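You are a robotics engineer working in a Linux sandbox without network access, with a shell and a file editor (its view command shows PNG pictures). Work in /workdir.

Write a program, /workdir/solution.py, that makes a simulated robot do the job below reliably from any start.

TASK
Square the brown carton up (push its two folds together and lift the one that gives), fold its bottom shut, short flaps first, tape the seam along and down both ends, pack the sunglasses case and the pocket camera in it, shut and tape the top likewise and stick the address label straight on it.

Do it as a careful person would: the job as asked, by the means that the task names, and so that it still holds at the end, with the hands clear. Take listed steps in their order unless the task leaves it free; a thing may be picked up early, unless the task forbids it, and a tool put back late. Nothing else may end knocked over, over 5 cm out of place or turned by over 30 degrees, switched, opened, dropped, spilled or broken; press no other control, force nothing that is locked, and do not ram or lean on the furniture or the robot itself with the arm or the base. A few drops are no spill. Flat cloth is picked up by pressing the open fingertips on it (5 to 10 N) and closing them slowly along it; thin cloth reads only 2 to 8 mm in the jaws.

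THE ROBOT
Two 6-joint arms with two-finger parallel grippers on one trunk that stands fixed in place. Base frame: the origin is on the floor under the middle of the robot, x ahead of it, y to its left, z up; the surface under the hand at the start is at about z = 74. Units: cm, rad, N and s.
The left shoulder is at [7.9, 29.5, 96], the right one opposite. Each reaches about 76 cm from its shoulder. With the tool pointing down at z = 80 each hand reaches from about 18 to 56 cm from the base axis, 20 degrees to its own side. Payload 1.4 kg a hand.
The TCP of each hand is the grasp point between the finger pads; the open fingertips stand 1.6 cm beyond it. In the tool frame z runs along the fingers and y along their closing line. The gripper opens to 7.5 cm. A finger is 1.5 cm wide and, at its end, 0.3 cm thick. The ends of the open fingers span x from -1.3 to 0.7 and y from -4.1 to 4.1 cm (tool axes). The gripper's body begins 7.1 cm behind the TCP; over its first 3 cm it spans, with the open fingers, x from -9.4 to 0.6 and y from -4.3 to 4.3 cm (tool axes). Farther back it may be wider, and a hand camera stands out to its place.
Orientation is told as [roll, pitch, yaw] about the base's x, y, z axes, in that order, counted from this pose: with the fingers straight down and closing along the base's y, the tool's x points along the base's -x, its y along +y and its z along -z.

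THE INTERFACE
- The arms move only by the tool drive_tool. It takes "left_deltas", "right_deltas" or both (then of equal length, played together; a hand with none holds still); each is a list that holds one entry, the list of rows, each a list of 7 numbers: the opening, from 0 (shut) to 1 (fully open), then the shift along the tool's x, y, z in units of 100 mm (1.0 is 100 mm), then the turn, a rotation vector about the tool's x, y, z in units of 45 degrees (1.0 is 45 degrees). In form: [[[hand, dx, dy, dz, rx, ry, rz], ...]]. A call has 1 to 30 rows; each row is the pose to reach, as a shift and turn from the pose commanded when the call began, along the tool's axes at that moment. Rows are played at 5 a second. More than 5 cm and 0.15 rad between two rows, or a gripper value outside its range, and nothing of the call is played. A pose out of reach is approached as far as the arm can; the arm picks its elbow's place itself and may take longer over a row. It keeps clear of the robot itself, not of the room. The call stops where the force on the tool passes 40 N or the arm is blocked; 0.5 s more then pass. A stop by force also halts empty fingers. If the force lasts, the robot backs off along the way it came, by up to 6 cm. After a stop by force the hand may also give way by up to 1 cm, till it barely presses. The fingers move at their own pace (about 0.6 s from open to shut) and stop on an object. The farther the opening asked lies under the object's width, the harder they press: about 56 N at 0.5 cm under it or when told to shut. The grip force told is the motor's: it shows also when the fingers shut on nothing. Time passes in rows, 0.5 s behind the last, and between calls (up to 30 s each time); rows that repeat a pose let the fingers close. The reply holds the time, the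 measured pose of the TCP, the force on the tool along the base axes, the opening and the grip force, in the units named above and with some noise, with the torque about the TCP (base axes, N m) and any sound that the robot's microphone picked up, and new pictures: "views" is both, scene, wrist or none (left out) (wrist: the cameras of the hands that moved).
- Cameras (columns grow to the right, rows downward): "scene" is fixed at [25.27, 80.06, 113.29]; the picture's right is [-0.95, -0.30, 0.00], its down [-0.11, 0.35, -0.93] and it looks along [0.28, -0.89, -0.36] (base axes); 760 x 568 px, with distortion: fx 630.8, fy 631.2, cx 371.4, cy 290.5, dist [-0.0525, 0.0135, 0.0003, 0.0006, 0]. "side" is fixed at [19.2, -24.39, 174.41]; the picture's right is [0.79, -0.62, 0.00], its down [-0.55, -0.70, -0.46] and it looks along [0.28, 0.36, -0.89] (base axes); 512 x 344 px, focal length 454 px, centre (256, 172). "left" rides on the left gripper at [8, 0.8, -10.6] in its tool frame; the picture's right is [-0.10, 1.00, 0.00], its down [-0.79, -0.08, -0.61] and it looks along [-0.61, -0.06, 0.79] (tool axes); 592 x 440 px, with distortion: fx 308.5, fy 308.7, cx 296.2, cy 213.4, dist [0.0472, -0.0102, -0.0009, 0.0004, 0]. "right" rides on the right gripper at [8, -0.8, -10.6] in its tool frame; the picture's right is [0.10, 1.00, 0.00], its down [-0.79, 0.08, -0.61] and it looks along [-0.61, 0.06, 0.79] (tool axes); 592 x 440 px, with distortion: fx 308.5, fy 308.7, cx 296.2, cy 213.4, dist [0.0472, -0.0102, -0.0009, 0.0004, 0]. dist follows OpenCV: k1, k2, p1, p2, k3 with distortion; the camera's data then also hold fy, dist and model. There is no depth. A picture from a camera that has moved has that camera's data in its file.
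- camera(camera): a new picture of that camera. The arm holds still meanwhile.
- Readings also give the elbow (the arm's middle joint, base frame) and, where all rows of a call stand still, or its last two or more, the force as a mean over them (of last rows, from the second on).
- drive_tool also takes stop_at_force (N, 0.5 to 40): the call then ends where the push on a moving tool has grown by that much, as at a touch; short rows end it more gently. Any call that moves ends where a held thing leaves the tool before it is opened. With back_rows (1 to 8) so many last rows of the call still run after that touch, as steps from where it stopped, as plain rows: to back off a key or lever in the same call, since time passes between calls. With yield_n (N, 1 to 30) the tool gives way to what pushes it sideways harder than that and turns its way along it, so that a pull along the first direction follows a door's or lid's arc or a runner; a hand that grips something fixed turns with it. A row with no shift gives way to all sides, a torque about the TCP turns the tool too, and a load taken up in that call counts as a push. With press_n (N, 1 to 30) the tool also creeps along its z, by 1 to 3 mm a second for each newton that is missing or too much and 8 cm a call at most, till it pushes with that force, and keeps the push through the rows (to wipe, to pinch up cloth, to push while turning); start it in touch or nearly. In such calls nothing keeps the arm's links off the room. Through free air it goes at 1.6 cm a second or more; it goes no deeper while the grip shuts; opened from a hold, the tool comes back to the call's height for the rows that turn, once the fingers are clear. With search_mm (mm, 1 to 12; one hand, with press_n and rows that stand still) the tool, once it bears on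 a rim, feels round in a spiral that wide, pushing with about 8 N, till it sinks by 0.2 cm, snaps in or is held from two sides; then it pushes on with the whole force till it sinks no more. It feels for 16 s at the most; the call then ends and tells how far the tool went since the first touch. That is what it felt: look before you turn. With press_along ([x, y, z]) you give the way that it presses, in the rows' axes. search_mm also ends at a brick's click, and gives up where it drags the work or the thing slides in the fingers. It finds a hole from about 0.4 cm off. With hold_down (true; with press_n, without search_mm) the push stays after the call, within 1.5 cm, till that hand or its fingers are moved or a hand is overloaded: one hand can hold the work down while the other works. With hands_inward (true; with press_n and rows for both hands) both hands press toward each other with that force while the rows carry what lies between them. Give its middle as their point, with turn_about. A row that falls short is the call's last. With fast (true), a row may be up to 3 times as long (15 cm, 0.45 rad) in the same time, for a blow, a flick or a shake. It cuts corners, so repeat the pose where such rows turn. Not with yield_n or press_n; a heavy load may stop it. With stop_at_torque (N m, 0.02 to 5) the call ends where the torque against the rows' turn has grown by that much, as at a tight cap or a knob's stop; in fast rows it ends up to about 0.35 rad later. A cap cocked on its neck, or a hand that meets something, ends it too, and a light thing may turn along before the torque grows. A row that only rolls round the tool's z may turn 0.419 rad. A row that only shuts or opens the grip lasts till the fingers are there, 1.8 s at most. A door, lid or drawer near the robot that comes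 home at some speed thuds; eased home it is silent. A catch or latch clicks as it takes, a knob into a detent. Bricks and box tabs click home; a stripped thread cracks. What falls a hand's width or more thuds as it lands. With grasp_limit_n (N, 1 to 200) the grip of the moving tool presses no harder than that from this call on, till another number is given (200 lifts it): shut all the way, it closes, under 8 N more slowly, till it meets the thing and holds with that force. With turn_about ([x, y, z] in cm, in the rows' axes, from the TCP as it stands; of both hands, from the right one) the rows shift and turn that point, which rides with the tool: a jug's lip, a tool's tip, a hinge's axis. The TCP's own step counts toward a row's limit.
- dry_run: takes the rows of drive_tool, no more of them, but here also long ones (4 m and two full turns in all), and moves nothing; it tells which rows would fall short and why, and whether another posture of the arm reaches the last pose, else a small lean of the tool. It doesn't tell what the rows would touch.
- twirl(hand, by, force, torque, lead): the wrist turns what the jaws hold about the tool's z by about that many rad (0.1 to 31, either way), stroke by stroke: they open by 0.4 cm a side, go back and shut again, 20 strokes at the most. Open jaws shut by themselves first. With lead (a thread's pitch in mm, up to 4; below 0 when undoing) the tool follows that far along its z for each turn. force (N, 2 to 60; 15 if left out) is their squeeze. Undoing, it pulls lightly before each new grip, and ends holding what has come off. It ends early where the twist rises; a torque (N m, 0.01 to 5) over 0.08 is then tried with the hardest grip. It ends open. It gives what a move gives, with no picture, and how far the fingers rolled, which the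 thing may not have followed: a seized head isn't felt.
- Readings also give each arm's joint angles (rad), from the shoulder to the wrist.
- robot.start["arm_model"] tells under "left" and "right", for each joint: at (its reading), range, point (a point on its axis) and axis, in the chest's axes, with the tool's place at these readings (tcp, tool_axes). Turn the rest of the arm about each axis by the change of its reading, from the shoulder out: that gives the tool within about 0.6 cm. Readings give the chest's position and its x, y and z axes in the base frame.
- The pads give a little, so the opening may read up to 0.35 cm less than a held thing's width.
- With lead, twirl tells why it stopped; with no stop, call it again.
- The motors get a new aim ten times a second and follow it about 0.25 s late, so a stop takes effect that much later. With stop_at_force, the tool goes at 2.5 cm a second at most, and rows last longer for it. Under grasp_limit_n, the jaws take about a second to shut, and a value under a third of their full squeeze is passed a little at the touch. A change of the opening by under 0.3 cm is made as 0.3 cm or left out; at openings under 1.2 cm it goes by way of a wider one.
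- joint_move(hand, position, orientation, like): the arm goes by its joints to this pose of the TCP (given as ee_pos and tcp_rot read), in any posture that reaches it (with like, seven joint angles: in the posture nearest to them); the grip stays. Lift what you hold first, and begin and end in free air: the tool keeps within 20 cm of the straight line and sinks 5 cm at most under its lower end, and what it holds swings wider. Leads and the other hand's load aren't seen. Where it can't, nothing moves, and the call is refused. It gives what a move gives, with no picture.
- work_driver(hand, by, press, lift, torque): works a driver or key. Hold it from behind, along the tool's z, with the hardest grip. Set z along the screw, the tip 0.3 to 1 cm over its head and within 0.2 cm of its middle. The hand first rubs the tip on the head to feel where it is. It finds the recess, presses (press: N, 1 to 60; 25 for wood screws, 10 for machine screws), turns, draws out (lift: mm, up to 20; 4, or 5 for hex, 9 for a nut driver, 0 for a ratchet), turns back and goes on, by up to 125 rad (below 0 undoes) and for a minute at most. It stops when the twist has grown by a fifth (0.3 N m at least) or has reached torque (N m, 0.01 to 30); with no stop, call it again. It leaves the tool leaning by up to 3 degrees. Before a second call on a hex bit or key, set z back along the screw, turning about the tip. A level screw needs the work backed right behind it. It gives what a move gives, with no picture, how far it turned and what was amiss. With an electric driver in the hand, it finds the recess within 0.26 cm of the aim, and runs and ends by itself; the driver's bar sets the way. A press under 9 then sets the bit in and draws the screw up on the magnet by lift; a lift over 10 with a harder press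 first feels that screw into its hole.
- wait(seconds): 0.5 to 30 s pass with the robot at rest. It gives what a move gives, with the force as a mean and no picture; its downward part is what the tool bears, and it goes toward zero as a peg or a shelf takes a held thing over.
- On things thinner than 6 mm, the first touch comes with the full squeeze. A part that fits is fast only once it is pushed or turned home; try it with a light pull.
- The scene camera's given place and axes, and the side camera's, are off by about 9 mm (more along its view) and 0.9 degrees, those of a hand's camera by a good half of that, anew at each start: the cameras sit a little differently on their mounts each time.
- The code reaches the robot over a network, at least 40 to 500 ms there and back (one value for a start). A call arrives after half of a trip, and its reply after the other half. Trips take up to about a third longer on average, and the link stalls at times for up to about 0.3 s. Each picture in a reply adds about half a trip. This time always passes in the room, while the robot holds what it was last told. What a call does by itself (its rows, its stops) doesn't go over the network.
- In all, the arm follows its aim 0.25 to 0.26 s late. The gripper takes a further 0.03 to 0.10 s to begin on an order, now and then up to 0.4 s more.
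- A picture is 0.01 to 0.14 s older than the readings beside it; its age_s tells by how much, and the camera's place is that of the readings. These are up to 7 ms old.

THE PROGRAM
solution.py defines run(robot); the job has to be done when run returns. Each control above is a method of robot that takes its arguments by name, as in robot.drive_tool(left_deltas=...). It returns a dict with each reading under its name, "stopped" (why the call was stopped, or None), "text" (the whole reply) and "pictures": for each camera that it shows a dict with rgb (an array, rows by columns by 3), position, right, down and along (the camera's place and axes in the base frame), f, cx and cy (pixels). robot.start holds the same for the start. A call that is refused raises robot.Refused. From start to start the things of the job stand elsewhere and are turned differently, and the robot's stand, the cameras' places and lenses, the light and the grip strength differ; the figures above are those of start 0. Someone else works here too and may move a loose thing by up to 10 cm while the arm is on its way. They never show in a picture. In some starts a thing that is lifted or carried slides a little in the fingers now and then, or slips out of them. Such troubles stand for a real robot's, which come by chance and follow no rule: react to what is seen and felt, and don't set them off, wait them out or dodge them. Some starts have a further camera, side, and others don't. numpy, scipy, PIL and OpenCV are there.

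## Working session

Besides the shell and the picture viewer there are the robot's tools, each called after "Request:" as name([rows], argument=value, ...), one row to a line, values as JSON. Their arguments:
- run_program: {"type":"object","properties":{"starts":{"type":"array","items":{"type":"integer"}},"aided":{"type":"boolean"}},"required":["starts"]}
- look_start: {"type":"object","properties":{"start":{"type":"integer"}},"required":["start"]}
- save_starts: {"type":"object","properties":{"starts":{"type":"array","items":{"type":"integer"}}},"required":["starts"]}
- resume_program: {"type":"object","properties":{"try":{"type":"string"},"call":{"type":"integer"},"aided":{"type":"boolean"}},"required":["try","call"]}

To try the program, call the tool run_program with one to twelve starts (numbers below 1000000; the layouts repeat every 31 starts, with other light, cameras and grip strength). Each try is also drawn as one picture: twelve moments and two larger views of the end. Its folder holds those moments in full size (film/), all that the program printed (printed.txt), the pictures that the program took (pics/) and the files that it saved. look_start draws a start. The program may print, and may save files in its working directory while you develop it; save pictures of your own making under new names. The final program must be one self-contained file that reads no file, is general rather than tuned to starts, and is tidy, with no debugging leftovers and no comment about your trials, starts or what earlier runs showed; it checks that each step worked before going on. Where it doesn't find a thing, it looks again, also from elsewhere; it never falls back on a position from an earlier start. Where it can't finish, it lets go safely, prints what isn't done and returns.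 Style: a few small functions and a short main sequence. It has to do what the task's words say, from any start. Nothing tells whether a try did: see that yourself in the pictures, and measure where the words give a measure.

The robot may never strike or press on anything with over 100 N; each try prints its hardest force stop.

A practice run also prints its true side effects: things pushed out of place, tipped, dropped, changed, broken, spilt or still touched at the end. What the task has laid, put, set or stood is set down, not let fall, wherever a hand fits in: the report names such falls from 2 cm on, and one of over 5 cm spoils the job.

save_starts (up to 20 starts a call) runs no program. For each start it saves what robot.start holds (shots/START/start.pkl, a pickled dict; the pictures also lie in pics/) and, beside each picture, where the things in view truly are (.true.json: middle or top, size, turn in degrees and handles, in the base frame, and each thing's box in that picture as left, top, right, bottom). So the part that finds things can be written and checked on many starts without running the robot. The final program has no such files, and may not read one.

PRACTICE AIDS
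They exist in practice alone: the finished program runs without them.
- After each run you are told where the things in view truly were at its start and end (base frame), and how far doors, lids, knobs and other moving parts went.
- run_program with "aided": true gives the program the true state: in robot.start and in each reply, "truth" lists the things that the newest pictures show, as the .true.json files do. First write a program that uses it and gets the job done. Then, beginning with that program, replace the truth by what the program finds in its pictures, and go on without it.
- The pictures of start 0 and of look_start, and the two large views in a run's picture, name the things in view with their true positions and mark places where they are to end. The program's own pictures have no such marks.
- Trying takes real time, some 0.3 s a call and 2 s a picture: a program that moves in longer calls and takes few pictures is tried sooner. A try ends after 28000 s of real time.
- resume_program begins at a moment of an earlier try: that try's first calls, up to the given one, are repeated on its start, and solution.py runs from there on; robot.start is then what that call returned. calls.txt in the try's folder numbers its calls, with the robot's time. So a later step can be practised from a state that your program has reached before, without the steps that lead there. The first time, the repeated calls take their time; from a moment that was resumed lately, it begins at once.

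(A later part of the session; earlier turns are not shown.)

```bash
cd /workdir; dev/o 140 073 'STOP|TROUBLE|FLAP|^[a-z_]+: |Error|sag ' | cut -c1-140
```

```text
# 073_start31
[117] STOP stopped in row 8 (right hand): the force on the tool passed its limit at 40 N (the readings are from after the stop); the command
square_up: stopped in row 8 (right hand): the force on the tool passed its limit at 40 N (the readings are from after the stop); the command
[117] TROUBLE L[45.4 36.6 88.7]e[0.1 0.3 0.3] R[44.1 14.5 83.7]e[0. 0. 0.] C[44.1,15.0,74.2]y-93t0 fbf=1 lw=134
[324] sag -0.41 [-0.4 -1.4 0.9 1.1 1.3 -0.2] L[50.3 14.8 98.7]e[-0.1 0. -0.2]w2.18 R[31.6 -3.5 107. ]e[0.1 0.2 0.1] g[-0.4 -0.5 -0.5] C[35.7
[351] sag 0.08 [-0.3 -1.6 0.9 0.9 1.4 -0.3] L[50.5 14.3 98.7]e[-0. 0.1 -0.2]w2.18 R[31.9 -3.5 107.1]e[-0.1 -0.2 0. ] g[-0.4 -0.5 -0.6] C[35.
tape_seam: the tape did not hold the flaps
[363] TROUBLE R[31.9 -3.5 107.1]e[-0.1 -0.2 0. ] C[35.8,9.9,86.1]y-136t90 ftf=1 ltf=1 lw=87
[370] FLAP 1 [121.7 107. 119.5 129.3 121.7] C[35.8,9.9,86.1]y-136t90 ftf=1 ltf=1 lw=87
[370] FLAP 2 [121.7 100.6 122.6 124.6 143.2] C[35.8,9.9,86.1]y-136t90 ftf=1 ltf=1 lw=87
[387] sag -0.27 [-0.5 -1.6 0.7 0.6 1.1 -0.3] L[50.3 14.8 98.7]e[0.1 0.1 -0.1]w2.18 R[31.5 -3.4 107. ]e[0.3 -0. 0.1] g[-0.3 -0.6 -0.5] C[35.8
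[417] sag 0.05 [-0.3 -1.7 0.7 0.6 1.1 -0.3] L[51. 15.1 98.5]e[-0. -0. 0.]w2.18 R[32.4 -3.2 107.2]e[-0. 0.1 -0.1] g[-0.3 -0.6 -0.5] C[38.2,11
tape_seam: the tape did not hold the flaps
[429] TROUBLE R[32.4 -3.2 107.2]e[-0. 0.1 -0.1] C[38.2,11.3,86.1]y-136t90 btf=2 ftf=-1 ltf=1 lw=87
tape_seam: the tape gun has slid in the jaws
[465] TROUBLE R[34.2 -2.1 106.9]e[0.1 0. 0.2] C[38.2,11.3,86.1]y-136t90 btf=2 ftf=-1 ltf=1 lw=87
[489] sag -0.4 [-0.5 -1.6 0.7 0.4 0.7 -0.2] L[52.7 16.3 98.7]e[-0. 0.1 -0.1]w2.18 R[34.2 -2.1 107. ]e[0.2 0.1 0.1] g[-0.1 -0.6 -0.5] C[38.2,
[521] sag 0.24 [0.3 -1.5 0.7 0.2 1.5 -0.3] L[53.4 16.3 98.4]e[0. 0. 0.1]w2.18 R[35. -1.9 107.1]e[-0.2 0.2 -0. ] g[-0.5 -0.7 -0.9] C[40.6,13.
tape_seam: the tape did not hold the flaps
[533] TROUBLE R[35. -1.9 107.1]e[-0.2 0.2 -0. ] C[40.6,13.0,86.1]y-135t90 btf=2 ftf=-1 ltf=1 lw=88
# 073_start39
[303] sag 0.4 [0.3 -0.7 0.4 -0.2 2.3 -0.3] L[57.4 20.3 97.8]e[0. 0. 0.7]w2.18 R[36.9 3.8 107. ]e[0.2 0.2 0.1] g[-1.5 -0.2 -1.1] C[40.7,16.8,
[332] sag -0.11 [0.6 -0.3 0.4 -0.5 2.1 -0.1] L[57. 20.6 98.6]e[0. 0. -0.1]w2.18 R[37.7 3.2 107.1]e[-0.1 0.2 0. ] g[-1.7 -0.6 -1. ] C[40.8,16
tape_seam: the tape did not hold the flaps
[344] TROUBLE R[37.7 3.2 107.1]e[-0.1 0.2 0. ] C[40.8,16.8,86.1]y-139t90 btf=1 ftf=1 lw=87
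[369] sag 0.5 [0.3 -0.8 0.2 -0.1 2. 0.1] L[57.5 20.3 98.4]e[0. -0. 0.1]w2.18 R[37.2 3.6 107.3]e[0.1 0.2 -0.2] g[-1.5 -0.2 -1.2] C[40.8,16.8,
[399] sag -0.09 [0.5 -0.6 0.2 -0.7 1.9 -0.3] L[57.8 21.3 98.4]e[-0. -0. 0.2]w2.18 R[38.5 3.7 107.4]e[-0.1 0.3 -0.3] g[-1.5 -0.6 -1.1] C[42.2
[400] STOP None ["right hand out of reach, approached as far as the arm can: row 8 (row 8: the arm can't take that pose from this posture; s
[433] STOP None ['left hand out of reach, approached as far as the arm can: row 10 (row 10: the arm is stretched; short by 0.7 cm and 0.0 ra
tape_seam: the carton is not where it stood
[452] TROUBLE R[38.7 5. 107.2]e[0. 0. 0.] C[33.9,14.8,86.1]y-155t90 ftf=1 lw=87
[476] sag 0.19 [-0.5 -2. 0.2 -0. 1.1 -0.6] L[50.6 14.4 98.5]e[0. -0.1 0. ]w2.18 R[27. 3.3 107.1]e[0.1 -0.2 -0. ] g[-1.6 -0.3 -0.8] C[33.9,14
[510] sag -0.03 [-0.4 -1.9 0.2 -0.1 1.1 -0.5] L[50.4 14.3 98.7]e[-0. 0. -0.2]w2.18 R[27.3 3. 107.1]e[-0.3 -0.2 -0. ] g[-1.6 -0.5 -0.9] C[36.
tape_seam: the tape did not hold the flaps
[523] TROUBLE L[25. 17.4 105.8]e[0. 0. 0.] R[24.5 2. 106.9]e[2.5 0.9 0.2] C[36.2,16.4,86.1]y-155t90 btf=1 lw=87
[555] sag 0.49 [-0.4 -1.8 0.1 -0.2 1.6 -0.4] L[52.8 15.9 98.3]e[0.1 0.1 0.3]w2.18 R[29.3 4.9 107. ]e[0. -0.1 0.1] g[-1.7 -0.3 -0.8] C[36.2,1
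[586] sag -0.11 [-0.3 -1.6 0. 0. 1.2 -0.3] L[52.6 16. 98.6]e[0.1 0.1 -0.1]w2.18 R[29.7 4.5 107.1]e[-0.4 0.1 -0. ] g[-1.6 -0.4 -0.9] C[37.9,1
tape_seam: the carton is not where it stood
[638] TROUBLE R[31.5 6.4 107.1]e[-0.2 0.1 -0. ] C[25.8,5.8,83.1]y-141t71 btf=1 ftf=1 lw=87
# 073_start53
[302] sag 0.29 [-0.4 -1.7 -0.2 -0.6 0.2 -0.4] L[48.5 10.9 98.8]e[-0.1 -0. -0.2]w2.18 R[30.5 -8.3 107. ]e[0.1 0.3 0.1] g[-0.8 -0.6 -0.4] C[33
[330] sag 0.04 [-0.2 -1.6 -0.2 -0.5 0.3 -0.4] L[48.2 11. 98.6]e[-0.1 -0.1 -0. ]w2.18 R[30.3 -8.2 107.2]e[0. 0.1 -0.1] g[-0.8 -0.7 -0.6] C[33
[656] sag 0.11 [-0.3 -1.7 -0.1 -0.2 0.1 -0.5] L[45.7 9.9 92.1]e[0.1 -0. -0. ]w2.18 R[29.6 -10.6 100.8]e[-0. 0.2 -0.2] g[-0.7 -0.7 -0.5] C[43
[692] sag 1.67 [0.1 -1.2 -0.5 1.1 3.4 -0.2] L[47. 9.6 91.9]e[-0. 0. 0.1]w2.18 R[29.9 -10.1 100.5]e[-0.1 0.1 0.1] g[-1.7 0.1 -0.6] C[43.7,-3.
tape_seam: the tape did not hold the flaps
[704] TROUBLE R[29.9 -10.1 100.5]e[-0.1 0.1 0.1] C[43.7,-3.0,79.2]y-127t90 btf=53 ftf=53 ltf=88 lw=89 rtf=90
[715] FLAP 0 [140.5 104.9 136.3 151.7 141.8] C[43.7,-3.0,79.2]y-127t90 btf=53 ftf=53 ltf=88 lw=89 rtf=90
[733] sag -0.16 [-0.3 -1.6 -0. -0.1 -0.5 -0.3] L[46.8 12.4 92.1]e[-0.1 -0. -0.1]w2.18 R[31.1 -8.6 101.1]e[-0.1 0.3 -0.5] g[-0.5 -0.7 -0.5] C
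[768] sag 2.44 [-0.4 -2. 0. 0.2 6.5 -0.5] L[47.9 10.4 92. ]e[0.1 -0. 0.1]w2.18 R[30.4 -9.3 100.6]e[-0.1 0.3 0. ] g[-2. 0.3 -0.7] C[44.2,-2.4
tape_seam: the tape did not hold the flaps
[780] TROUBLE R[30.4 -9.3 100.6]e[-0.1 0.3 0. ] C[44.2,-2.4,79.2]y-126t90 btf=53 ftf=53 ltf=88 lw=89 rtf=90
[805] sag 0.02 [-0.4 -1.5 0. -0.2 0.2 -0.2] L[47. 12.8 91.9]e[0.1 0.1 0.1]w2.18 R[31.7 -8.2 100.9]e[-0.3 0.3 -0.3] g[-0.6 -0.6 -0.4] C[44.2,
[838] sag 0.01 [-0.4 -1.5 0. -0.2 0.2 -0.3] L[46.2 12.4 92.1]e[0.1 -0. -0. ]w2.18 R[30.9 -8.7 100.4]e[0.1 0.1 0.2] g[-0.6 -0.5 -0.5] C[45.5,
tape_seam: the tape did not hold the flaps
[893] TROUBLE C[47.3,-5.0,79.2]y-125t90 btf=90 ftf=90 ltf=90 lw=89 rtf=90
[900] FLAP 3 [154.9 154.6 149.5 155.5 165.6] C[47.3,-5.0,79.2]y-125t90 btf=90 ftf=90 ltf=90 lw=89 rtf=90
[917] sag 0.02 [-0.1 -1.2 -0. -0.9 0.2 -0.1] L[49.5 10.5 92. ]e[0.1 0. 0. ]w2.18 R[34.9 -11. 100.9]e[-0.2 0.3 -0.3] g[-0.5 -0.6 -0.5] C[47.3
[923] STOP None ['left hand out of reach, approached as far as the arm can: row 1 (row 1: the arm would meet the other arm; short by 1.7 cm 
[924] STOP None ['left hand out of reach, approached as far as the arm can: row 5 (row 5: the arm would meet the other arm; short by 0.7 cm 
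tape_seam: the tape did not hold the flaps
[970] TROUBLE L[22.8 15.7 108.7]e[0. 0. 0.] C[49.9,-8.6,80.4]y-126t93 btf=90 ftf=90 ltf=90 lw=89 rtf=90
# 073_start56
[75] STOP None ["right hand out of reach, approached as far as the arm can: row 1 (row 1: the arm would meet the robot's body; short by 0.4 
[303] sag 0.69 [-0.4 -1. -0.5 -0.8 0.7 0.2] L[48.2 10.7 98.6]e[0. 0. -0.]w2.18 R[30.6 -8.2 107. ]e[-0.3 0.1 0.1] g[-0.2 -0.4 -0.1] C[33.5,5.
[333] sag 0.02 [-0.2 -0.9 -0.5 -0.6 0.7 0.3] L[47.6 10.9 98.6]e[-0. -0.1 -0. ]w2.18 R[30.3 -8.4 107. ]e[-0.3 0. 0.1] g[-0.2 -0.4 -0.3] C[34.
[660] sag 0.26 [-0. -0.6 -0.2 -0.8 0.2 0.6] L[46.6 11.2 91.9]e[0.1 0.1 0.1]w2.18 R[31. -8.9 100.9]e[-0.5 0. -0.3] g[-0. -0.5 -0.2] C[44.2,-3
[694] sag 0.23 [0.3 -0.1 0. -0.7 1.6 0.8] L[46.2 11.1 91.7]e[0.1 -0.1 0.3]w2.18 R[30.2 -9.3 100.5]e[-0.3 0.1 0.1] g[-0.2 -0.5 -0.2] C[43.7,-
tape_seam: the carton is not where it stood
[747] TROUBLE R[30.1 -9.2 100.8]e[-0.4 0.1 -0.2] C[45.5,-8.0,79.2]y-128t90 btf=90 ftf=89 ltf=90 lw=89 rtf=90
[772] sag 0.35 [0. -0.6 -0.2 -0.8 0.5 0.4] L[47.8 7.1 92.2]e[-0. 0. -0.1]w2.18 R[32.1 -13.5 100.7]e[-0.4 0.1 -0.1] g[0. -0.6 -0.2] C[45.5,-8
[778] STOP None ['left hand out of reach, approached as far as the arm can: row 13 (row 13: the arm would meet the other arm; short by 3.1 c
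[864] STOP stopped in row 2 (left hand): the arm was blocked (forearm on something outside); the commanded pose is now the measured one []
stick_label: stopped in row 2 (left hand): the arm was blocked (forearm on something outside); the commanded pose is now the measured one
[864] TROUBLE L[44. -24.6 91.5]e[0. 0. 0.] C[48.0,-12.2,79.9]y-129t91 btf=90 ftf=89 ltf=90 lw=89 rtf=90
[886] STOP stopped in row 2 (left hand): the arm was blocked (forearm on something outside); the commanded pose is now the measured one []
stick_label: stopped in row 2 (left hand): the arm was blocked (forearm on something outside); the commanded pose is now the measured one
[886] TROUBLE L[44.7 -24.4 91.4]e[0. 0. 0.] C[48.8,-12.6,79.7]y-131t90 btf=90 ftf=89 ltf=90 lw=89 rtf=90
[908] STOP stopped in row 2 (left hand): the arm was blocked (forearm on something outside); the commanded pose is now the measured one []
stick_label: stopped in row 2 (left hand): the arm was blocked (forearm on something outside); the commanded pose is now the measured one
[908] TROUBLE L[44.7 -24.4 91.3]e[0. 0. 0.] C[49.3,-12.8,79.7]y-133t90 btf=90 ftf=89 ltf=90 lw=89 rtf=90
[930] STOP stopped in row 2 (left hand): the arm was blocked (forearm on something outside); the commanded pose is now the measured one []
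stick_label: stopped in row 2 (left hand): the arm was blocked (forearm on something outside); the commanded pose is now the measured one
[930] TROUBLE L[44.7 -24.4 91.5]e[0. 0. 0.] C[49.9,-13.3,79.8]y-136t90 btf=90 ftf=89 ltf=90 lw=89 rtf=90
```

```bash
cd /workdir && cat > dev/r <<'E'
#!/bin/bash
# r run from to [width] [grep]
awk -v a=$2 -v b=$3 '{ if (match($0,/^\[[0-9]+\]/)) n=substr($0,2,RLENGTH-2)+0; if (n>=a && n<=b) print }' /workdir/runs/$1*/out.txt | grep -E "${5:-.}" | sed 's/ bbf=90//; s/ fbf=90//; s/ lbf=90//; s/ rbf=90//; s/ lw=90//; s/w2.18//' | cut -c1-${4:-170}
E
chmod +x dev/r; dev/r 073_start31 318 352 200; dev/o 120 073 'seen seam'
```

```text
[324] seen seam [40.4 4.7] -46 [-7. 91. 91. 51. 51.] q93 err[0.3 0.1]0
[324] seen tape [56.5 21.6] -134 q97 err[16.4 17. ]-88
[324] sag -0.41 [-0.4 -1.4 0.9 1.1 1.3 -0.2] L[50.3 14.8 98.7]e[-0.1 0. -0.2] R[31.6 -3.5 107. ]e[0.1 0.2 0.1] g[-0.4 -0.5 -0.5] C[35.7,9.8,86.1]y-136t90 bbf=53 fbf=53 ftf=1 lbf=89 ltf=1 lw=87
[329] pinned L[50.3 14.8 98.7]e[-0.1 0. -0.2] R[34.2 -1.4 90.8]e[1.2 1.2 0.9] g[-0.4 -0.5 -0.5] C[35.7,9.8,86.1]y-136t90 ftf=1 ltf=1 lw=87
[332] -1 1.15 45 [-0.2 -0.7 1.3] g[-0.5 -0.6 -0.4] C[35.7,9.8,86.1]y-136t90 RIP
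[333] 3 1.33 42.5 [-0.4 2.1 1.3] g[-0.5 -0.6 -0.3] C[35.7,9.8,86.1]y-136t90 RIP
[334] 7 1.33 40 [-0.1 6.6 1.2] g[-0.5 -0.7 -0.3] C[35.7,9.8,86.1]y-136t90 RIP
[335] 8 1.33 38 [-0. 7.8 1.2] g[-0.6 -0.7 -0.3] C[35.7,9.8,86.1]y-136t90 RIP
[336] 9 1.33 38 [-0.1 8.9 1.2] g[-0.5 -0.7 -0.3] C[35.7,9.8,86.1]y-136t90
[337] 10 1.33 38 [-0. 9.9 1.2] g[-0.5 -0.7 -0.3] C[35.7,9.8,86.1]y-136t90 RIP
[338] 11 1.33 38 [-0. 12.9 -0.8] g[-0.4 -0.6 -0.4] C[35.7,9.8,86.1]y-136t90
[339] 13.16 -1.14 33 [0.2 12.9 -1.4] g[-0.4 -0.7 -0.5] C[35.7,9.8,86.1]y-136t90
[340] 12.86 -1.44 30 [-0.1 11.8 -1.2] g[-0.3 -0.3 -0.4] C[35.7,9.8,86.1]y-136t90 RIP
[341] 11.77 -2.94 30 [0.1 11.6 -2.5] g[-0.1 -0.3 -0.4] C[35.7,9.8,86.1]y-136t90 RIP
[342] 11.59 -4.74 30 [0.2 11.6 -4.4] g[-0.1 -0.2 -0.5] C[35.7,9.8,86.1]y-136t90 RIP
[343] 11.59 -4.74 30 [0.1 11.8 -4.9] g[-0.2 -0.3 -0.5] C[35.7,9.8,86.1]y-136t90
[344] 11.59 -4.74 40 [0.1 11.7 -5.4] g[-0.1 -0.3 -0.5] C[35.7,9.8,86.1]y-136t90
[345] heard snap
[345] 11.59 -4.74 48 [0.2 11.7 -5. ] g[-0.1 -0.2 -0.6] C[35.7,9.8,86.1]y-136t90
[351] seen seam [41. 5.3] -46 [6. 88. 92. 38. 83.] q86 err[0.8 0.7]0
[351] seen tape [56.7 21.2] -133 q94 err[16.5 16.6]-87
[351] sag 0.08 [-0.3 -1.6 0.9 0.9 1.4 -0.3] L[50.5 14.3 98.7]e[-0. 0.1 -0.2] R[31.9 -3.5 107.1]e[-0.1 -0.2 0. ] g[-0.4 -0.5 -0.6] C[35.8,9.9,86.1]y-136t90 ftf=1 ltf=1 lw=87
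# 073_start31
[281] seen seam [40.3 4.6] -46 [-7. 93. 92. 51. 51.] q93 err[0.2 0.1]0
[324] seen seam [40.4 4.7] -46 [-7. 91. 91. 51. 51.] q93 err[0.3 0.1]0
[351] seen seam [41. 5.3] -46 [6. 88. 92. 38. 83.] q86 err[0.8 0.7]0
[387] seen seam [40.9 5.3] -46 [6. 88. 90. 39. 83.] q87 err[0.7 0.7]0
[417] seen seam [43.4 6.8] -45 [-2. 88. 88. 65. 89.] q83 err[0.8 0.7]1
[453] seen seam [43.1 6.4] -45 [-5. 89. 88. 57. 89.] q84 err[0.5 0.3]1
[489] seen seam [43.3 6.7] -45 [6. 89. 90. 59. 82.] q85 err[0.7 0.5]0
[521] seen seam [45.6 8.2] -45 [-5. 90. 89. 62. 89.] q87 err[0.5 0.4]0
# 073_start39
[261] seen seam [46.5 11.3] -48 [7. 91. 90. 51. 49.] q90 err[0.5 -0.3]1
[303] seen seam [46.6 11.3] -49 [6. 89. 90. 52. 50.] q92 err[0.6 -0.4]1
[332] seen seam [47.2 11.9] -48 [6. 88. 91. 33. 84.] q84 err[1.1 0.2]1
[369] seen seam [47.4 12. ] -48 [6. 88. 91. 36. 84.] q81 err[1.2 0.2]1
[399] seen seam [48.7 13.3] -48 [6. 89. 91. 94. 84.] q81 err[1.1 0.2]1
[452] seen seam [48.4 13.3] -63 [2. 88. 88. 72. 79.] q26 err[10.8 4.7]2
[476] seen seam [37.8 8.1] -64 [-2. 87. 88. 82. 82.] q96 err[0.2 -0.5]1
[510] seen seam [40.4 10. ] -64 [-5. 89. 89. 82. 86.] q94 err[0.6 -0.2]1
[555] seen seam [40.2 9.8] -64 [-3. 82. 88. 82. 83.] q94 err[0.4 -0.4]1
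[586] seen seam [42.1 11.8] -64 [-6. 90. 88. 82. 86.] q93 err[0.6 -0.2]1
[638] seen seam [37. 11.6] -53 [2. 88. 88. 8. 54.] q12 err[7.4 11.5]-2
# 073_start53
[260] seen seam [38.5 0.6] -43 [-7. 91. 92. 50. 56.] q89 err[0.1 -0.2]0
[302] seen seam [38.5 0.7] -43 [-7. 92. 92. 50. 56.] q86 err[0.1 -0.1]0
[330] seen seam [39.1 1.1] -43 [-2. 83. 88. 88. 90.] q80 err[0.1 -0.2]0
[382] seen seam [38.7 3.6] -33 [3. 86. 88. 90. 85.] q79 err[0.4 0.2]1
[635] seen seam [37.4 -0.5] -38 [14. 106. 95. 48. 49.] q80 err[-0.1 -0.6]-0
[656] seen seam [37.2 -0.5] -38 [14. 105. 92. 49. 48.] q82 err[-0.4 -0.6]0
[692] seen seam [37.5 0.2] -37 [13. 102. 101. 49. 49.] q84 err[-0.2 -0.4]1
[733] seen seam [37.6 0.6] -37 [14. 105. 104. 49. 49.] q86 err[-0.3 -0.4]0
[768] seen seam [37.8 0.7] -36 [-14. 104. 91. 48. 49.] q77 err[-0.3 -0.6]0
[805] seen seam [38.1 1.1] -36 [14. 104. 93. 49. 49.] q86 err[-0.2 -0.5]0
[838] seen seam [39.8 3.1] -37 [-7. 95. 93. 84. 94.] q83 err[0.1 -0.1]-0
[891] seen seam [41.9 -0.7] -35 [-13. 100. 104. 82. 36.] q64 err[0.7 0.5]-0
[917] seen seam [41.2 -1.6] -34 [6. 97. 93. 90. 87.] q79 err[-0. -0.4]1
[968] seen seam [44.1 -4.9] -35 [6. 89. 84. 41. 81.] q73 err[0.1 -0.2]1
# 073_start56
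[261] seen seam [38.1 0.5] -42 [-5. 88. 84. 50. 52.] q85 err[0. -0.]-0
[303] seen seam [38.1 0.5] -42 [-4. 86. 86. 51. 52.] q99 err[0. -0.1]-0
[333] seen seam [39.1 1.2] -43 [-3. 83. 83. 83. 86.] q90 err[0.2 -0. ]-0
[386] seen seam [39.4 3. ] -43 [-4. 85. 84. 84. 88.] q87 err[0.2 0.2]0
[638] seen seam [37.5 0.1] -38 [1. 87. 88. 51. 55.] q77 err[-0.4 -0.6]1
[660] seen seam [37.4 0.2] -38 [2. 86. 88. 52. 54.] q76 err[-0.5 -0.5]1
[694] seen seam [37.4 0.1] -40 [-4. 90. 88. 84. 89.] q86 err[-0.1 -0.1]0
[747] seen seam [38.6 -4.4] -38 [1. 85. 88. 87. 90.] q55 err[-0.4 -0.4]-0
[772] seen seam [38.6 -4.5] -37 [1. 86. 88. 91. 90.] q72 err[-0.4 -0.5]0
[829] seen seam [41.2 -8.8] -36 [-0. 86. 88. 83. 85.] q66 err[-0.3 -0.6]1
```

```bash
cd /workdir && cat src/b1_sight.py src/b2_models.py; dev/sv 0.8 073_start31:324 073_start31:351 073_start53:968 073_start56:747; cat dev/sv dev/v.py
```

```text
# ---------------------------------------------------------------- seeing

# Each colour is a line between two shades (log red/green, log blue/green), a width, and a range of log brightness against the table's.
COLOURS = {"card": ((0.20, -0.42), (0.38, -0.80), 0.19, -1.7, 1), "tape": ((0.38, -0.74), (0.72, -1.60), 0.22, -2.2, 1),
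           "red": ((0.60, 0.10), (1.30, 0.25), 0.35, -2.6, 1), "blue": ((-0.35, 0.36), (-0.65, 0.60), 0.27, -2.0, 1),
           "green": ((-0.18, -0.03), (-0.36, -0.10), 0.13, -1.7, 1), "white": ((-0.03, 0.06), (0.06, -0.12), 0.16, -0.25, 1),
           "dark": ((0.0, 0.06), (0.05, -0.08), 0.10, -5, -0.35)}
FINGERS = np.array([(0, 440), (0, 320), (185, 155), (235, 155), (235, 325), (345, 325), (345, 150), (400, 150), (592, 320), (592, 440)])


def soft(value):
    """A smooth step from 0 to 1 where the value turns positive."""
    return 0.5 + 0.5 * np.tanh(value)


def sample(image, pixels):
    """The values of an image at pixels (column, row), and 0 outside it."""
    return map_coordinates(image, (pixels[..., 1], pixels[..., 0]), order=1)


class Part(NamedTuple):
    """A convex piece of a thing."""
    colour: str
    corners: np.ndarray


def corners_of(parts):
    return np.vstack([part.corners for part in parts])


class Edges(NamedTuple):
    """Points on an outline, as mixes of the parts' corners, and where a picture shows them."""
    mix: np.ndarray
    normal: np.ndarray
    pixel: np.ndarray
    weight: np.ndarray
    in_sight: np.ndarray

    def misses(self, view, corners):
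        return ((view.project(self.mix @ corners) - self.pixel) * self.normal).sum(1) * self.weight

    def agreeing(self, view, corners):
        """Which share of the outline lies on the edges, if enough of it is in sight."""
        hits = (self.weight > 0) & (abs(self.misses(view, corners)) < 1.6)
        return hits @ self.in_sight / max(self.in_sight.sum(), 0.6 * len(hits), 1)


class View:
    """A picture from a hand's camera, free of distortion and of colour cast, with the place it was taken from."""

    def __init__(self, hand, picture):
        self.hand, self.reading = hand, camera_frame(picture).child(hand.mount.inverse())
        self.camera, self.maps = hand.camera(self.reading, hand.errors), {}
        self.focal, self.centre = vec(picture["f"], picture.get("fy", picture["f"])), vec(picture["cx"], picture["cy"])
        lens = np.column_stack([np.diag(self.focal), self.centre]).tolist() + [[0, 0, 1]]
        self.rgb = cv2.undistort(np.asarray(picture["rgb"], np.uint8), np.array(lens), vec(*picture.get("dist", [0] * 5)))
        levels = np.log(cv2.GaussianBlur(self.rgb.astype(np.float32), (0, 0), 0.7) + 3)
        shade, light = levels[..., ::2] - levels[..., 1:2], levels[..., 1]
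        if hand.grey is None:
            pale = (light > np.percentile(light, 60)) & (np.abs(shade).max(2) < 0.25)
            hand.grey = np.median(shade[pale], 0), np.median(light[pale])
        self.shade, self.light = shade - hand.grey[0], light - hand.grey[1]
        fingers = cv2.fillPoly(np.zeros(light.shape, np.uint8), [FINGERS], 1) & (self.light < -0.6)
        self.clear = cv2.erode(np.float32(self.rgb.any(2) & ~fingers.astype(bool)), np.ones((5, 5)))

    def likeness(self, colour):
        if colour not in self.maps:
            a, b, width, darkest, lightest = map(np.float32, COLOURS[colour])
            share = ((self.shade - a) @ (b - a) / ((b - a) @ (b - a))).clip(0, 1)
            off = np.linalg.norm(self.shade - a - share[..., None] * (b - a), axis=2)
            likeness = soft(3 - 3 * off / width) * soft(6 * (self.light - darkest)) * soft(6 * (lightest - self.light))
            printed = colour == "white"
            self.maps[colour] = cv2.morphologyEx(likeness, cv2.MORPH_CLOSE, np.ones((7, 7))) if printed else likeness
        return self.maps[colour]

    def project(self, points):
        local = self.camera.local(points)
        return self.centre + self.focal * local[..., :2] / local[..., 2:].clip(1.5)

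    def share(self, colour, points):
        """How many of the points show a colour, and how many are in sight."""
        pixels = self.project(points)
        in_sight = sample(self.clear, pixels)
        return vec((sample(self.likeness(colour), pixels) * in_sight).sum(), in_sight.sum())

    def outline(self, parts, colour, spacing):
        """Points along the outline of the parts of a colour, as mixes of corners, and their outward normals."""
        corners, mixes, normals, first = corners_of(parts), [], [], 0
        pixels, single, covered = self.project(corners), np.eye(len(corners)), np.zeros(self.light.shape, np.uint8)
        for part in parts:
            if part.colour == colour:
                ring = first + cv2.convexHull(np.float32(pixels[first:first + len(part.corners)]), returnPoints=False)[:, 0]
                cv2.fillConvexPoly(covered, np.int32(16 * pixels[ring]), 1, shift=4)
                for a, b in zip(ring, np.roll(ring, -1)):
                    count = int(norm(corners[b] - corners[a]) / spacing + 0.7)
                    shares = (np.arange(count)[:, None] + 0.5) / max(count, 1)
                    mixes.append((1 - shares) * single[a] + shares * single[b])
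                    normals += [unit((pixels[b] - pixels[a])[::-1] * (1, -1))] * count
            first += len(part.corners)
        mix, normal = np.vstack(mixes), np.reshape(normals, (-1, 2))
        outer = sample(np.float32(covered), self.project(mix @ corners) + 2.5 * normal) < 0.3
        return mix[outer], normal[outer]

    def agreement(self, parts, shifts):
        """For each shift of the parts, how much of their outline has their colour inside it and not outside."""
        total = 0
        for colour in {part.colour for part in parts}:
            mix, normal = self.outline(parts, colour, 1.6)
            pixels, likeness = self.project(mix @ corners_of(parts) + shifts[:, None]), cv2.blur(self.likeness(colour), (5, 5))
            inside, outside = sample(likeness, pixels - 6 * normal), sample(likeness, pixels + 6 * normal)
            total = total + ((inside * (1.3 - outside) - 0.3) * sample(self.clear, pixels + 6 * normal)).sum(1)
        return total

    def edges(self, parts, reach):
        """Where, within some pixels of the parts' outline, their colour ends."""
        found, steps = [], np.arange(-reach - 2, reach + 2.1, 0.5)
        for colour in {part.colour for part in parts}:
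            mix, normal = self.outline(parts, colour, 0.7)
            pixel, offsets = self.project(mix @ corners_of(parts)), steps[4:-4]
            inside, clear = (sample(image, pixel[:, None] + steps[:, None] * normal[:, None]) for image in (self.likeness(colour), self.clear))
            fall = (inside[:, :-8] - inside[:, 8:]).clip(0) * clear[:, 8:]
            best = (fall * np.exp(-0.5 * (offsets / reach) ** 2)).argmax(1)
            slope = (inside[:, 3:-5] - inside[:, 5:-3]).clip(0) * (abs(offsets - offsets[best, None]) <= 2) + 1e-9
            strength = fall[np.arange(len(best)), best]
            found.append((mix, normal, pixel + (slope @ offsets / slope.sum(1))[:, None] * normal, strength * (strength > 0.35), clear.min(1)))
        return Edges(*map(np.concatenate, zip(*found)))


def solve(misses, start, guess, spread, scale, rounds=2):
    """The numbers that make the misses least, keeping within about spread of the guess and making light of misses over scale."""
    numbers, spread = np.array(start, float), np.array(spread, float)
    for _ in range(rounds):
        now, step = misses(numbers), np.zeros(len(numbers))
        slopes = np.column_stack([(misses(numbers + 1e-3 * change) - now) * 1e3 for change in np.diag(spread)])
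        for _ in range(4):
            trust = slopes.T / (scale ** 2 + (now + slopes @ step) ** 2)
            step = -np.linalg.solve(trust @ slopes + np.eye(len(step)), trust @ now + (numbers - guess) / spread)
        numbers = numbers + step * spread
    return numbers


def fit(scene, guess, spread, views, reaches=(12, 8, 5, 3, 3)):
    """Change a scene's numbers until its outline lies on the edges in the views. Tells them, and which share of it does in each view."""
    numbers = guess
    for reach in reaches:
        edges = [view.edges(scene(numbers), reach) for view in views]

        def misses(trial):
            corners = corners_of(scene(trial))
            return np.concatenate([found.misses(view, corners) for found, view in zip(edges, views)])
        numbers = solve(misses, numbers, guess, spread, reach / 4)
    corners = corners_of(scene(numbers))
    return numbers, vec(*(found.agreeing(view, corners) for found, view in zip(edges, views)))


def search(model, guess, views, span, turns, shapes=((),)):
    """The frame within a span of the guess, turned by one of the turns, and the shape with which a model agrees best with the views."""
    shifts = np.array(list(itertools.product(np.arange(-span, span + 0.1), np.arange(-span, span + 0.1), [0])))
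    options = list(itertools.product(map(guess.turned, turns), shapes))
    scores = np.array([sum(view.agreement(model(frame, *shape), shifts) for view in views) for frame, shape in options])
    option, shift = np.unravel_index(scores.argmax(), scores.shape)
    frame, shape = options[option]
    return Frame(frame.p + shifts[shift], frame.R), shape


def locate(model, guess, views, span=11, turns=range(-30, 31, 6), shapes=((),), slack=()):
    """Where a thing stands level near a guess, its shape's numbers, and how much of its outline the best view shows there."""
    def place(numbers):
        return level(*numbers[:2], guess.p[2], numbers[2])
    rough, shape = search(model, guess, views, span, turns, shapes)
    numbers, shares = fit(lambda numbers: model(place(numbers), *numbers[3:]), np.r_[rough.p[:2], rough.yaw, shape], np.r_[1, 1, 3, slack], views)
    return place(numbers), numbers[3:], shares.max()


# ---------------------------------------------------------------- what the things look like

def block(colour, frame, xs, ys, zs):
    return Part(colour, frame.p + np.array(list(itertools.product(xs, ys, zs))) @ frame.R.T)


def disc(colour, frame, radius, zs):
    return Part(colour, np.array([frame.at(radius * cosd(angle), radius * sind(angle), z) for angle in range(0, 360, 15) for z in zs]))


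def rounded(colour, frame, size, bevel):
    corners = [block(colour, frame, *np.outer(size / 2 - bevel * (1 - axis), (-1, 1))).corners for axis in (X, Y, Z)]
    return Part(colour, np.vstack(corners))


def tube_parts(tube, angle=2, foot=FLAP):
    """The carton lying on its front wall, opened by an angle. Its frame is under that wall's middle; foot is its far end's length."""
    def panel(y, z, slope, width, half, layer):
        frame = Frame(tube.at(0, y, z), tube.R @ turn(X, -slope))
        return [block("card", frame, (-half, half), (-width, 0), layer),
                block("card", frame, (-half - FLAP, half + foot), (BOARD - width, -BOARD), layer)]
    under, over = (-BOARD, 0), (0, BOARD)
    bottom = [block("card", tube, (HIGH / 2,), (-LONG / 2, LONG / 2), (0, SHORT))] if foot < FLAP else []
    return (panel(LONG / 2, BOARD, 0, LONG, HIGH / 2, under) + panel(-LONG / 2, BOARD, angle, SHORT, HIGH / 2 - BOARD, under)
            + panel(LONG / 2, BOARD, angle, SHORT, HIGH / 2 - BOARD, over)
            + panel(LONG / 2 - SHORT * cosd(angle), BOARD + SHORT * sind(angle), 0, LONG, HIGH / 2, over) + bottom)


def carton_parts(box, shear, *angles):
    """The upright carton. Its frame lies amid the upper hinges; the angles are its left, right, far and near flap's."""
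    across = turn(Z, shear)
    slant = np.column_stack([across[:, 0], Y, Z])
    parts = [block("card", Frame(box.p, box.R @ slant), (-CARTON[0], CARTON[0]), (-CARTON[1], CARTON[1]), (max(TABLE - box.p[2], BOARD - HIGH - FLAP), -BOARD / 2))]
    sides = [(across @ turn(Z, 90 * end), end * LONG / 2 * Y - BOARD * Z, SHORT) for end in (1, -1)]
    sides += [(turn(Z, 90 - 90 * end), end * SHORT / 2 * across[:, 0], LONG) for end in (1, -1)]
    for (outward, hinge, width), angle in zip(sides, angles):
        flap = box.child(Frame(hinge, outward @ turn(Y, -angle)))
        parts.append(block("card", flap, (0, BOARD), (BOARD - width / 2, width / 2 - BOARD), (0, FLAP)))
    return parts


def gun_parts(gun):
    """The tape gun's handle and hub."""
    return [rounded("blue", gun.moved(-8.32, -1.69), vec(13.15, 2.14, 3.34), 0.38), disc("blue", gun.moved(*ROLL), 3.56, (2.5,))]


def tape_parts(gun):
    """The tape on the gun, from its roll to the roller."""
    return [Part("tape", corners_of([disc("tape", gun.moved(*middle), radius, (-2.4, 2.4)) for middle, radius in ((ROLL, 5.4), (ROLLER, ROLLER_RADIUS))]))]


def case_parts(case):
    return [rounded("red", case, SIZES["case"], 0.6)]


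def camera_parts(camera):
    """The pocket camera's body, lens ring and flash."""
    return [block("dark", camera, (-2.7, 2.7), (-4.7, 4.7), (-1.7, 0.7)), disc("white", camera.moved(0, -1.3), 2.0, (1.6,)),
            block("white", camera, (0.6, 1.6), (2.05, 3.75), (0.8,))]


def label_parts(label, start=-LABEL_LENGTH / 2):
    return [block("white", label, (start, LABEL_LENGTH / 2), (-LABEL_WIDTH / 2, LABEL_WIDTH / 2), (0,))]


def feeder_parts(label):
    return label_parts(label) + [block("dark", label, (-2.9, 8.4), (-5.9, 5.9), (-7.5, -0.2))]


MODELS = {"tape gun": gun_parts, "case": case_parts, "camera": camera_parts, "label": feeder_parts}


def on_tray(tray):
    """Where to begin looking for the case, the pocket camera and the label."""
    return {"case": tray.moved(-4.5, 0, 2.5), "camera": tray.moved(-12.8, 0, 2.3), "label": tray.moved(7.3, 0, 8.1)}


def tray_parts(tray):
    things = on_tray(tray)
    return [block("green", tray, (-15.8, 15.8), (-7.8, 7.8), (TRAY[2],))] + case_parts(things["case"]) + feeder_parts(things["label"])
#!/usr/bin/env python3
# sv scale run:n run:n ... -> tmp/m.png (views of seen_n.jpg, upper 340 rows)
import sys,glob,cv2,numpy as np
ims=[]
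for a in sys.argv[2:]:
    r,n=a.split(':'); im=cv2.imread(sorted(glob.glob(f'/workdir/runs/{r}*'))[-1]+f'/seen_{int(n):03}.jpg'); ims+=[im[:340,k:k+592] for k in range(0,im.shape[1],592)]
c=3 if len(ims)!=4 and len(ims)<10 else 4 if len(ims)>4 else 2; ims+=[ims[0]*0]*(-len(ims)%c); s=float(sys.argv[1])
cv2.imwrite('/workdir/tmp/m.png',cv2.resize(np.vstack([np.hstack(ims[i:i+c]) for i in range(0,len(ims),c)]),None,fx=s,fy=s,interpolation=cv2.INTER_AREA))
import sys,glob,pickle,cv2,numpy as np
sys.path.insert(0,'/workdir/dev')
G={}; exec(compile(''.join(open(f).read() for f in sorted(glob.glob('/workdir/src/*.py')))+open('/workdir/dev/harness.py').read(),'src','exec'),G); G.pop('print'); globals().update(G)
def finds(run):
    f=open(sorted(glob.glob(f'/workdir/runs/{run}*'))[-1]+'/views.pkl','rb')
    while True:
        try: n,what,frame,numbers,share,T,vs=pickle.load(f)
        except EOFError: return
        yield n,what,dec(frame),numbers,share,T,(lambda vs=vs:[mkview(d) for d in vs])
def mkview(d):
    cam=dec(d['camera']); I=Frame(ZERO,np.eye(3))
    hand=type('H',(),dict(mount=I,errors=None,grey=d['grey'],camera=staticmethod(lambda r,e:r)))
    return View(hand,dict(position=cam.p,right=cam.R[:,0],down=cam.R[:,1],along=cam.R[:,2],f=d['focal'][0],fy=d['focal'][1],cx=d['centre'][0],cy=d['centre'][1],rgb=cv2.imdecode(d['jpg'],1)))
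```

View /workdir/tmp/m.png

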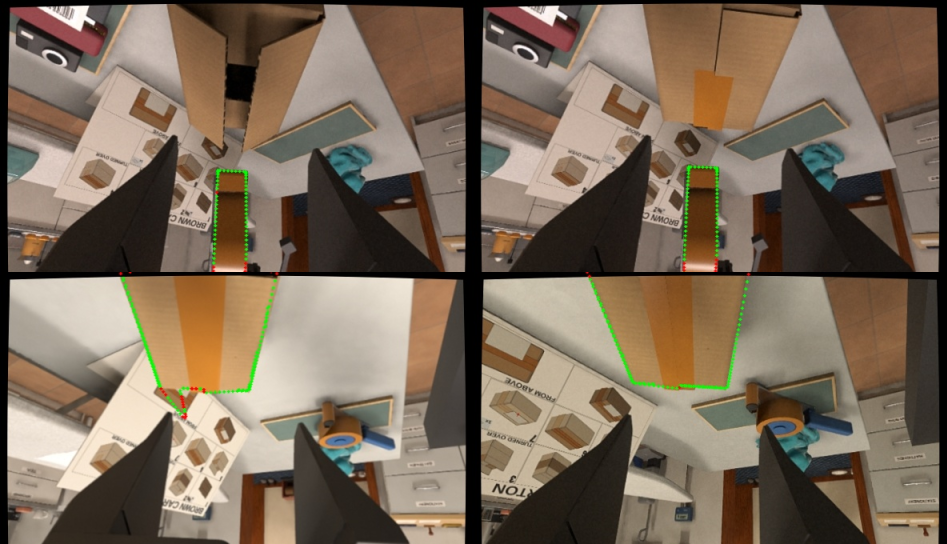

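```bash
cd /workdir && dev/r 073_start53 657 690 150 | grep -v seen; echo; dev/r 073_start56 695 730 150 | grep -v seen; echo;  dev/r 073_start53 331 366 150 | grep -v seen
```

```text
[661] pinned L[45.7 9.9 92.1]e[0.1 -0. -0. ] R[28.6 -9.5 78.6]e[4.2 3.5 6.7] g[-0.7 -0.7 -0.5] C[43.8,-3.3,79.2]y-129t90 btf=55 ftf=57 ltf=88 lw=89 rt
[665] -1 1.15 45 [0.2 -0.8 1. ] g[-0.3 -0.9 -0.5] C[43.8,-3.3,79.2]y-129t90
[666] 3 1.02 42.5 [-0.4 2.3 0.8] g[-0.4 -1.2 -0.4] C[43.8,-3.3,79.2]y-129t90
[667] 7 1.02 40 [-0.4 6.7 0.6] g[-0.3 -1.2 -0.2] C[43.8,-3.3,79.2]y-129t90
[668] 8 1.02 38 [-0.5 7.4 0.6] g[-0.3 -1.2 -0.2] C[43.8,-3.3,79.2]y-129t90
[669] 9 1.02 38 [-0.5 8.5 0.5] g[-0.3 -1.3 -0.2] C[43.8,-3.3,79.2]y-129t90
[670] 10 1.02 38 [-0.5 9.5 0.5] g[-0.3 -1.3 -0.2] C[43.8,-3.3,79.2]y-129t90
[671] 11 1.02 38 [-0.5 10.4 0.5] g[-0.3 -1.4 -0.1] C[43.8,-3.3,79.2]y-129t90
[672] 12 1.02 38 [-0.4 11.5 0.4] g[-0.3 -1.3 -0.2] C[43.8,-3.3,79.2]y-129t90
[673] 13 1.02 38 [-0.4 12.6 0.4] g[-0.4 -1.3 -0.2] C[43.8,-3.3,79.2]y-129t90
[674] 14 1.02 38 [-0.5 13.3 0.3] g[-0.4 -1.4 -0.1] C[43.8,-3.3,79.2]y-129t90
[675] 15 1.02 38 [-1.4 17.6 -4.9] g[-0.2 -1. -0.6] C[43.8,-3.3,79.2]y-129t90
[676] 17.86 -1.7 33 [0.5 18.4 -4.4] g[-0.2 -1.3 -0.5] C[43.8,-3.3,79.2]y-129t90
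[677] 17.56 -2 30 [-1.5 14.5 -2.3] g[-0.3 -1. -0.4] C[43.8,-3.3,79.2]y-129t90
[678] 14.53 -3.5 30 [0.5 14.1 -3.8] g[-0.1 -0.8 -0.6] C[43.8,-3.3,79.2]y-129t90
[679] 14.12 -5.3 30 [0.6 14.1 -5.5] g[-0.1 -0.8 -0.5] C[43.8,-3.3,79.2]y-129t90
[680] 14.06 -5.3 30 [0.6 14.3 -5.7] g[-0.2 -0.9 -0.5] C[43.8,-3.3,79.2]y-129t90
[681] 14.06 -5.3 40 [0.1 14.2 -5.9] g[-0.2 -0.9 -0.7] C[43.8,-3.3,79.2]y-129t90
[682] 14.06 -5.3 48 [0.4 14.4 -5.3] g[-0.1 -0.8 -0.8] C[43.8,-3.3,79.2]y-129t90
[683] 14.06 -5.3 54 [0.8 15.3 -4.8] g[-0. -0.7 -0.7] C[43.8,-3.4,79.2]y-129t90
[684] 14.06 -5.3 60 [0.9 15.8 -4.5] g[0. -0.6 -0.8] C[43.7,-3.8,79.2]y-130t90

[699] pinned L[46.2 11.1 91.7]e[0.1 -0.1 0.3] R[41.6 -4.4 84.2]e[0.2 0.8 0.8] g[-0.2 -0.5 -0.2] C[43.7,-4.0,79.2]y-130t90 btf=90 ftf=89 ltf=90 lw=89 r
[704] -11.5 -4.5 80 [-0.4 -10.1 -5.3] g[-0.6 -0. -1. ] C[43.7,-4.0,79.2]y-130t90 RIP
[705] heard snap, rip
[705] -10.15 -4.5 80 [0. -10. -4.7] g[-0.6 -0.2 -1. ] C[43.7,-4.0,79.2]y-130t90 RIP
[706] -9.98 -2.5 80 [-0.2 -9.9 -2.8] g[-0.7 -0.1 -1. ] C[43.7,-4.0,79.2]y-130t90 RIP
[707] -9.93 -1 80 [-0.1 -9.9 -1.2] g[-0.6 -0.2 -1.1] C[43.7,-4.0,79.2]y-130t90 RIP
[708] -9.93 2.4 80 [0.1 -9.8 2.4] g[-0.4 0.1 -1.2] C[43.7,-4.0,79.2]y-130t90
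[712] -7.73 1.15 75 [0. -7.8 1.4] g[-0.3 0. -0.8] C[43.7,-4.0,79.2]y-130t90 RIP
[713] -4.79 1.43 68 [0. -5.5 1.3] g[-0.5 -0.1 -0.6] C[43.7,-4.0,79.2]y-130t90 RIP
[714] -1.84 1.43 61 [-0.4 -2. 1.2] g[-0.4 -0.2 -0.5] C[43.7,-4.0,79.2]y-130t90 RIP
[715] 1.11 1.43 54 [-0.4 1. 1. ] g[-0.5 -0.3 -0.4] C[43.7,-4.0,79.2]y-130t90 RIP
[716] 4.05 1.43 47 [-0.3 4.1 0.8] g[-0.4 -0.4 -0.2] C[43.7,-4.0,79.2]y-130t90 RIP
[717] 7 1.43 40 [-0.1 7. 0.6] g[-0.4 -0.5 -0. ] C[43.7,-4.0,79.2]y-130t90 RIP
[718] 8 1.43 38 [-0. 8. 0.6] g[-0.4 -0.5 -0. ] C[43.7,-4.0,79.2]y-130t90
[719] 9 1.43 38 [0. 9. 0.6] g[-0.4 -0.5 -0. ] C[43.7,-4.0,79.2]y-130t90 RIP
[720] 10 1.43 38 [0.1 10.1 0.5] g[-0.4 -0.5 -0. ] C[43.7,-4.0,79.2]y-130t90
[721] 11 1.43 38 [0. 11. 0.5] g[-0.3 -0.6 -0. ] C[43.7,-4.0,79.2]y-130t90 RIP
[722] 12 1.43 38 [-0.4 13.3 -1.1] g[-0.2 -0.4 -0.2] C[43.7,-4.0,79.2]y-130t90
[723] 13.57 -1.78 33 [0.6 13.3 -2. ] g[-0.3 -0.6 -0.1] C[43.7,-4.0,79.2]y-130t90
[724] 13.27 -2.08 30 [0.1 12.6 -2.1] g[-0. -0.1 -0.1] C[43.7,-4.0,79.2]y-130t90 RIP
[725] 12.59 -3.58 30 [0.2 12.4 -3.2] g[-0. -0. -0.] C[43.7,-4.0,79.2]y-130t90 RIP
[726] 12.43 -5.38 30 [0.2 12.4 -5.3] g[0. -0. -0.] C[43.7,-4.0,79.2]y-130t90 RIP
[727] 12.42 -5.38 30 [0.2 12.6 -5.3] g[-0. -0.2 -0.1] C[43.7,-4.0,79.2]y-130t90
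[728] 12.42 -5.38 40 [0.1 12.6 -5.7] g[-0.1 -0.1 -0.2] C[43.7,-4.0,79.2]y-130t90
[729] heard snap
[729] 12.42 -5.38 48 [0.1 12.6 -5.4] g[-0.1 -0.1 -0.4] C[43.7,-4.0,79.2]y-130t90

[334] pinned L[48.2 11. 98.6]e[-0.1 -0.1 -0. ] R[43.3 -3.2 91. ]e[-0. 0.4 0.5] g[-0.9 -0.7 -0.6] C[33.6,6.7,86.1]y-133t90 btf=-1 ftf=3 lbf=91 ltf=1 lw
[339] -11.5 -4.5 80 [-0.3 -10.2 -4.8] g[-1.4 -0.4 -1.1] C[33.6,6.7,86.1]y-133t90
[340] -10.18 -4.5 80 [-0.2 -10. -4.6] g[-1.4 -0.5 -1.2] C[33.6,6.7,86.1]y-133t90
[341] -10.01 -2.5 80 [-0.3 -10. -2.8] g[-1.4 -0.5 -1.1] C[33.6,6.7,86.1]y-133t90 RIP
[342] -9.95 -1 80 [-0.2 -10. -1.3] g[-1.4 -0.5 -1.2] C[33.6,6.7,86.1]y-133t90
[343] -9.95 2.4 80 [0.2 -10. 2.6] g[-1.1 -0.3 -1.3] C[33.6,6.7,86.1]y-133t90
[347] -7.75 1.15 75 [0.2 -7.9 1.8] g[-1.1 -0.4 -0.8] C[33.6,6.7,86.1]y-133t90 RIP
[348] -4.8 1.8 68 [-0.3 -5.4 1.7] g[-1. -0.4 -0.7] C[33.6,6.7,86.1]y-133t90 RIP
[349] -1.85 1.8 61 [-0.5 -2.2 1.6] g[-1.1 -0.5 -0.7] C[33.6,6.7,86.1]y-133t90 RIP
[350] 1.1 1.8 54 [-0.2 0.8 1.4] g[-1.1 -0.6 -0.5] C[33.6,6.7,86.1]y-133t90 RIP
[351] 4.05 1.8 47 [-0.3 3.9 1.3] g[-1. -0.6 -0.4] C[33.6,6.7,86.1]y-133t90 RIP
[352] 7 1.8 40 [-0.1 7. 1.1] g[-1. -0.7 -0.4] C[33.6,6.7,86.1]y-133t90 RIP
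[353] 8 1.8 38 [-0. 8. 1.1] g[-1. -0.7 -0.3] C[33.6,6.7,86.1]y-133t90
[354] 9 1.8 38 [-0. 9.2 1.1] g[-0.9 -0.7 -0.3] C[33.6,6.7,86.1]y-133t90 RIP
[355] 10 1.8 38 [0.1 10. 1.1] g[-0.9 -0.7 -0.3] C[33.6,6.7,86.1]y-133t90 RIP
[356] 11 1.8 38 [0. 11. 1.1] g[-0.9 -0.8 -0.3] C[33.6,6.7,86.1]y-133t90
[357] 12 1.8 38 [-0.2 13.7 -1.6] g[-0.8 -0.6 -0.4] C[33.6,6.7,86.1]y-133t90
[358] 13.99 -1.21 33 [0.3 13.6 -1.7] g[-0.8 -0.6 -0.4] C[33.6,6.7,86.1]y-133t90
[359] 13.69 -1.51 30 [-0.3 12.4 -1.4] g[-0.7 -0.4 -0.4] C[33.6,6.7,86.1]y-133t90 RIP
[360] 12.39 -3.01 30 [0.1 12.2 -2.7] g[-0.6 -0.2 -0.5] C[33.6,6.7,86.1]y-133t90 RIP
[361] 12.2 -4.81 30 [0.3 12.2 -4.7] g[-0.6 -0.2 -0.5] C[33.6,6.7,86.1]y-133t90 RIP
[362] 12.19 -4.81 30 [0.3 12.4 -4.7] g[-0.7 -0.3 -0.5] C[33.6,6.7,86.1]y-133t90
[363] 12.19 -4.81 40 [0.1 12.4 -5.3] g[-0.6 -0.3 -0.6] C[33.6,6.7,86.1]y-133t90
[364] heard snap
[364] 12.19 -4.81 48 [0.2 12.4 -5. ] g[-0.6 -0.2 -0.6] C[33.6,6.7,86.1]y-133t90
```

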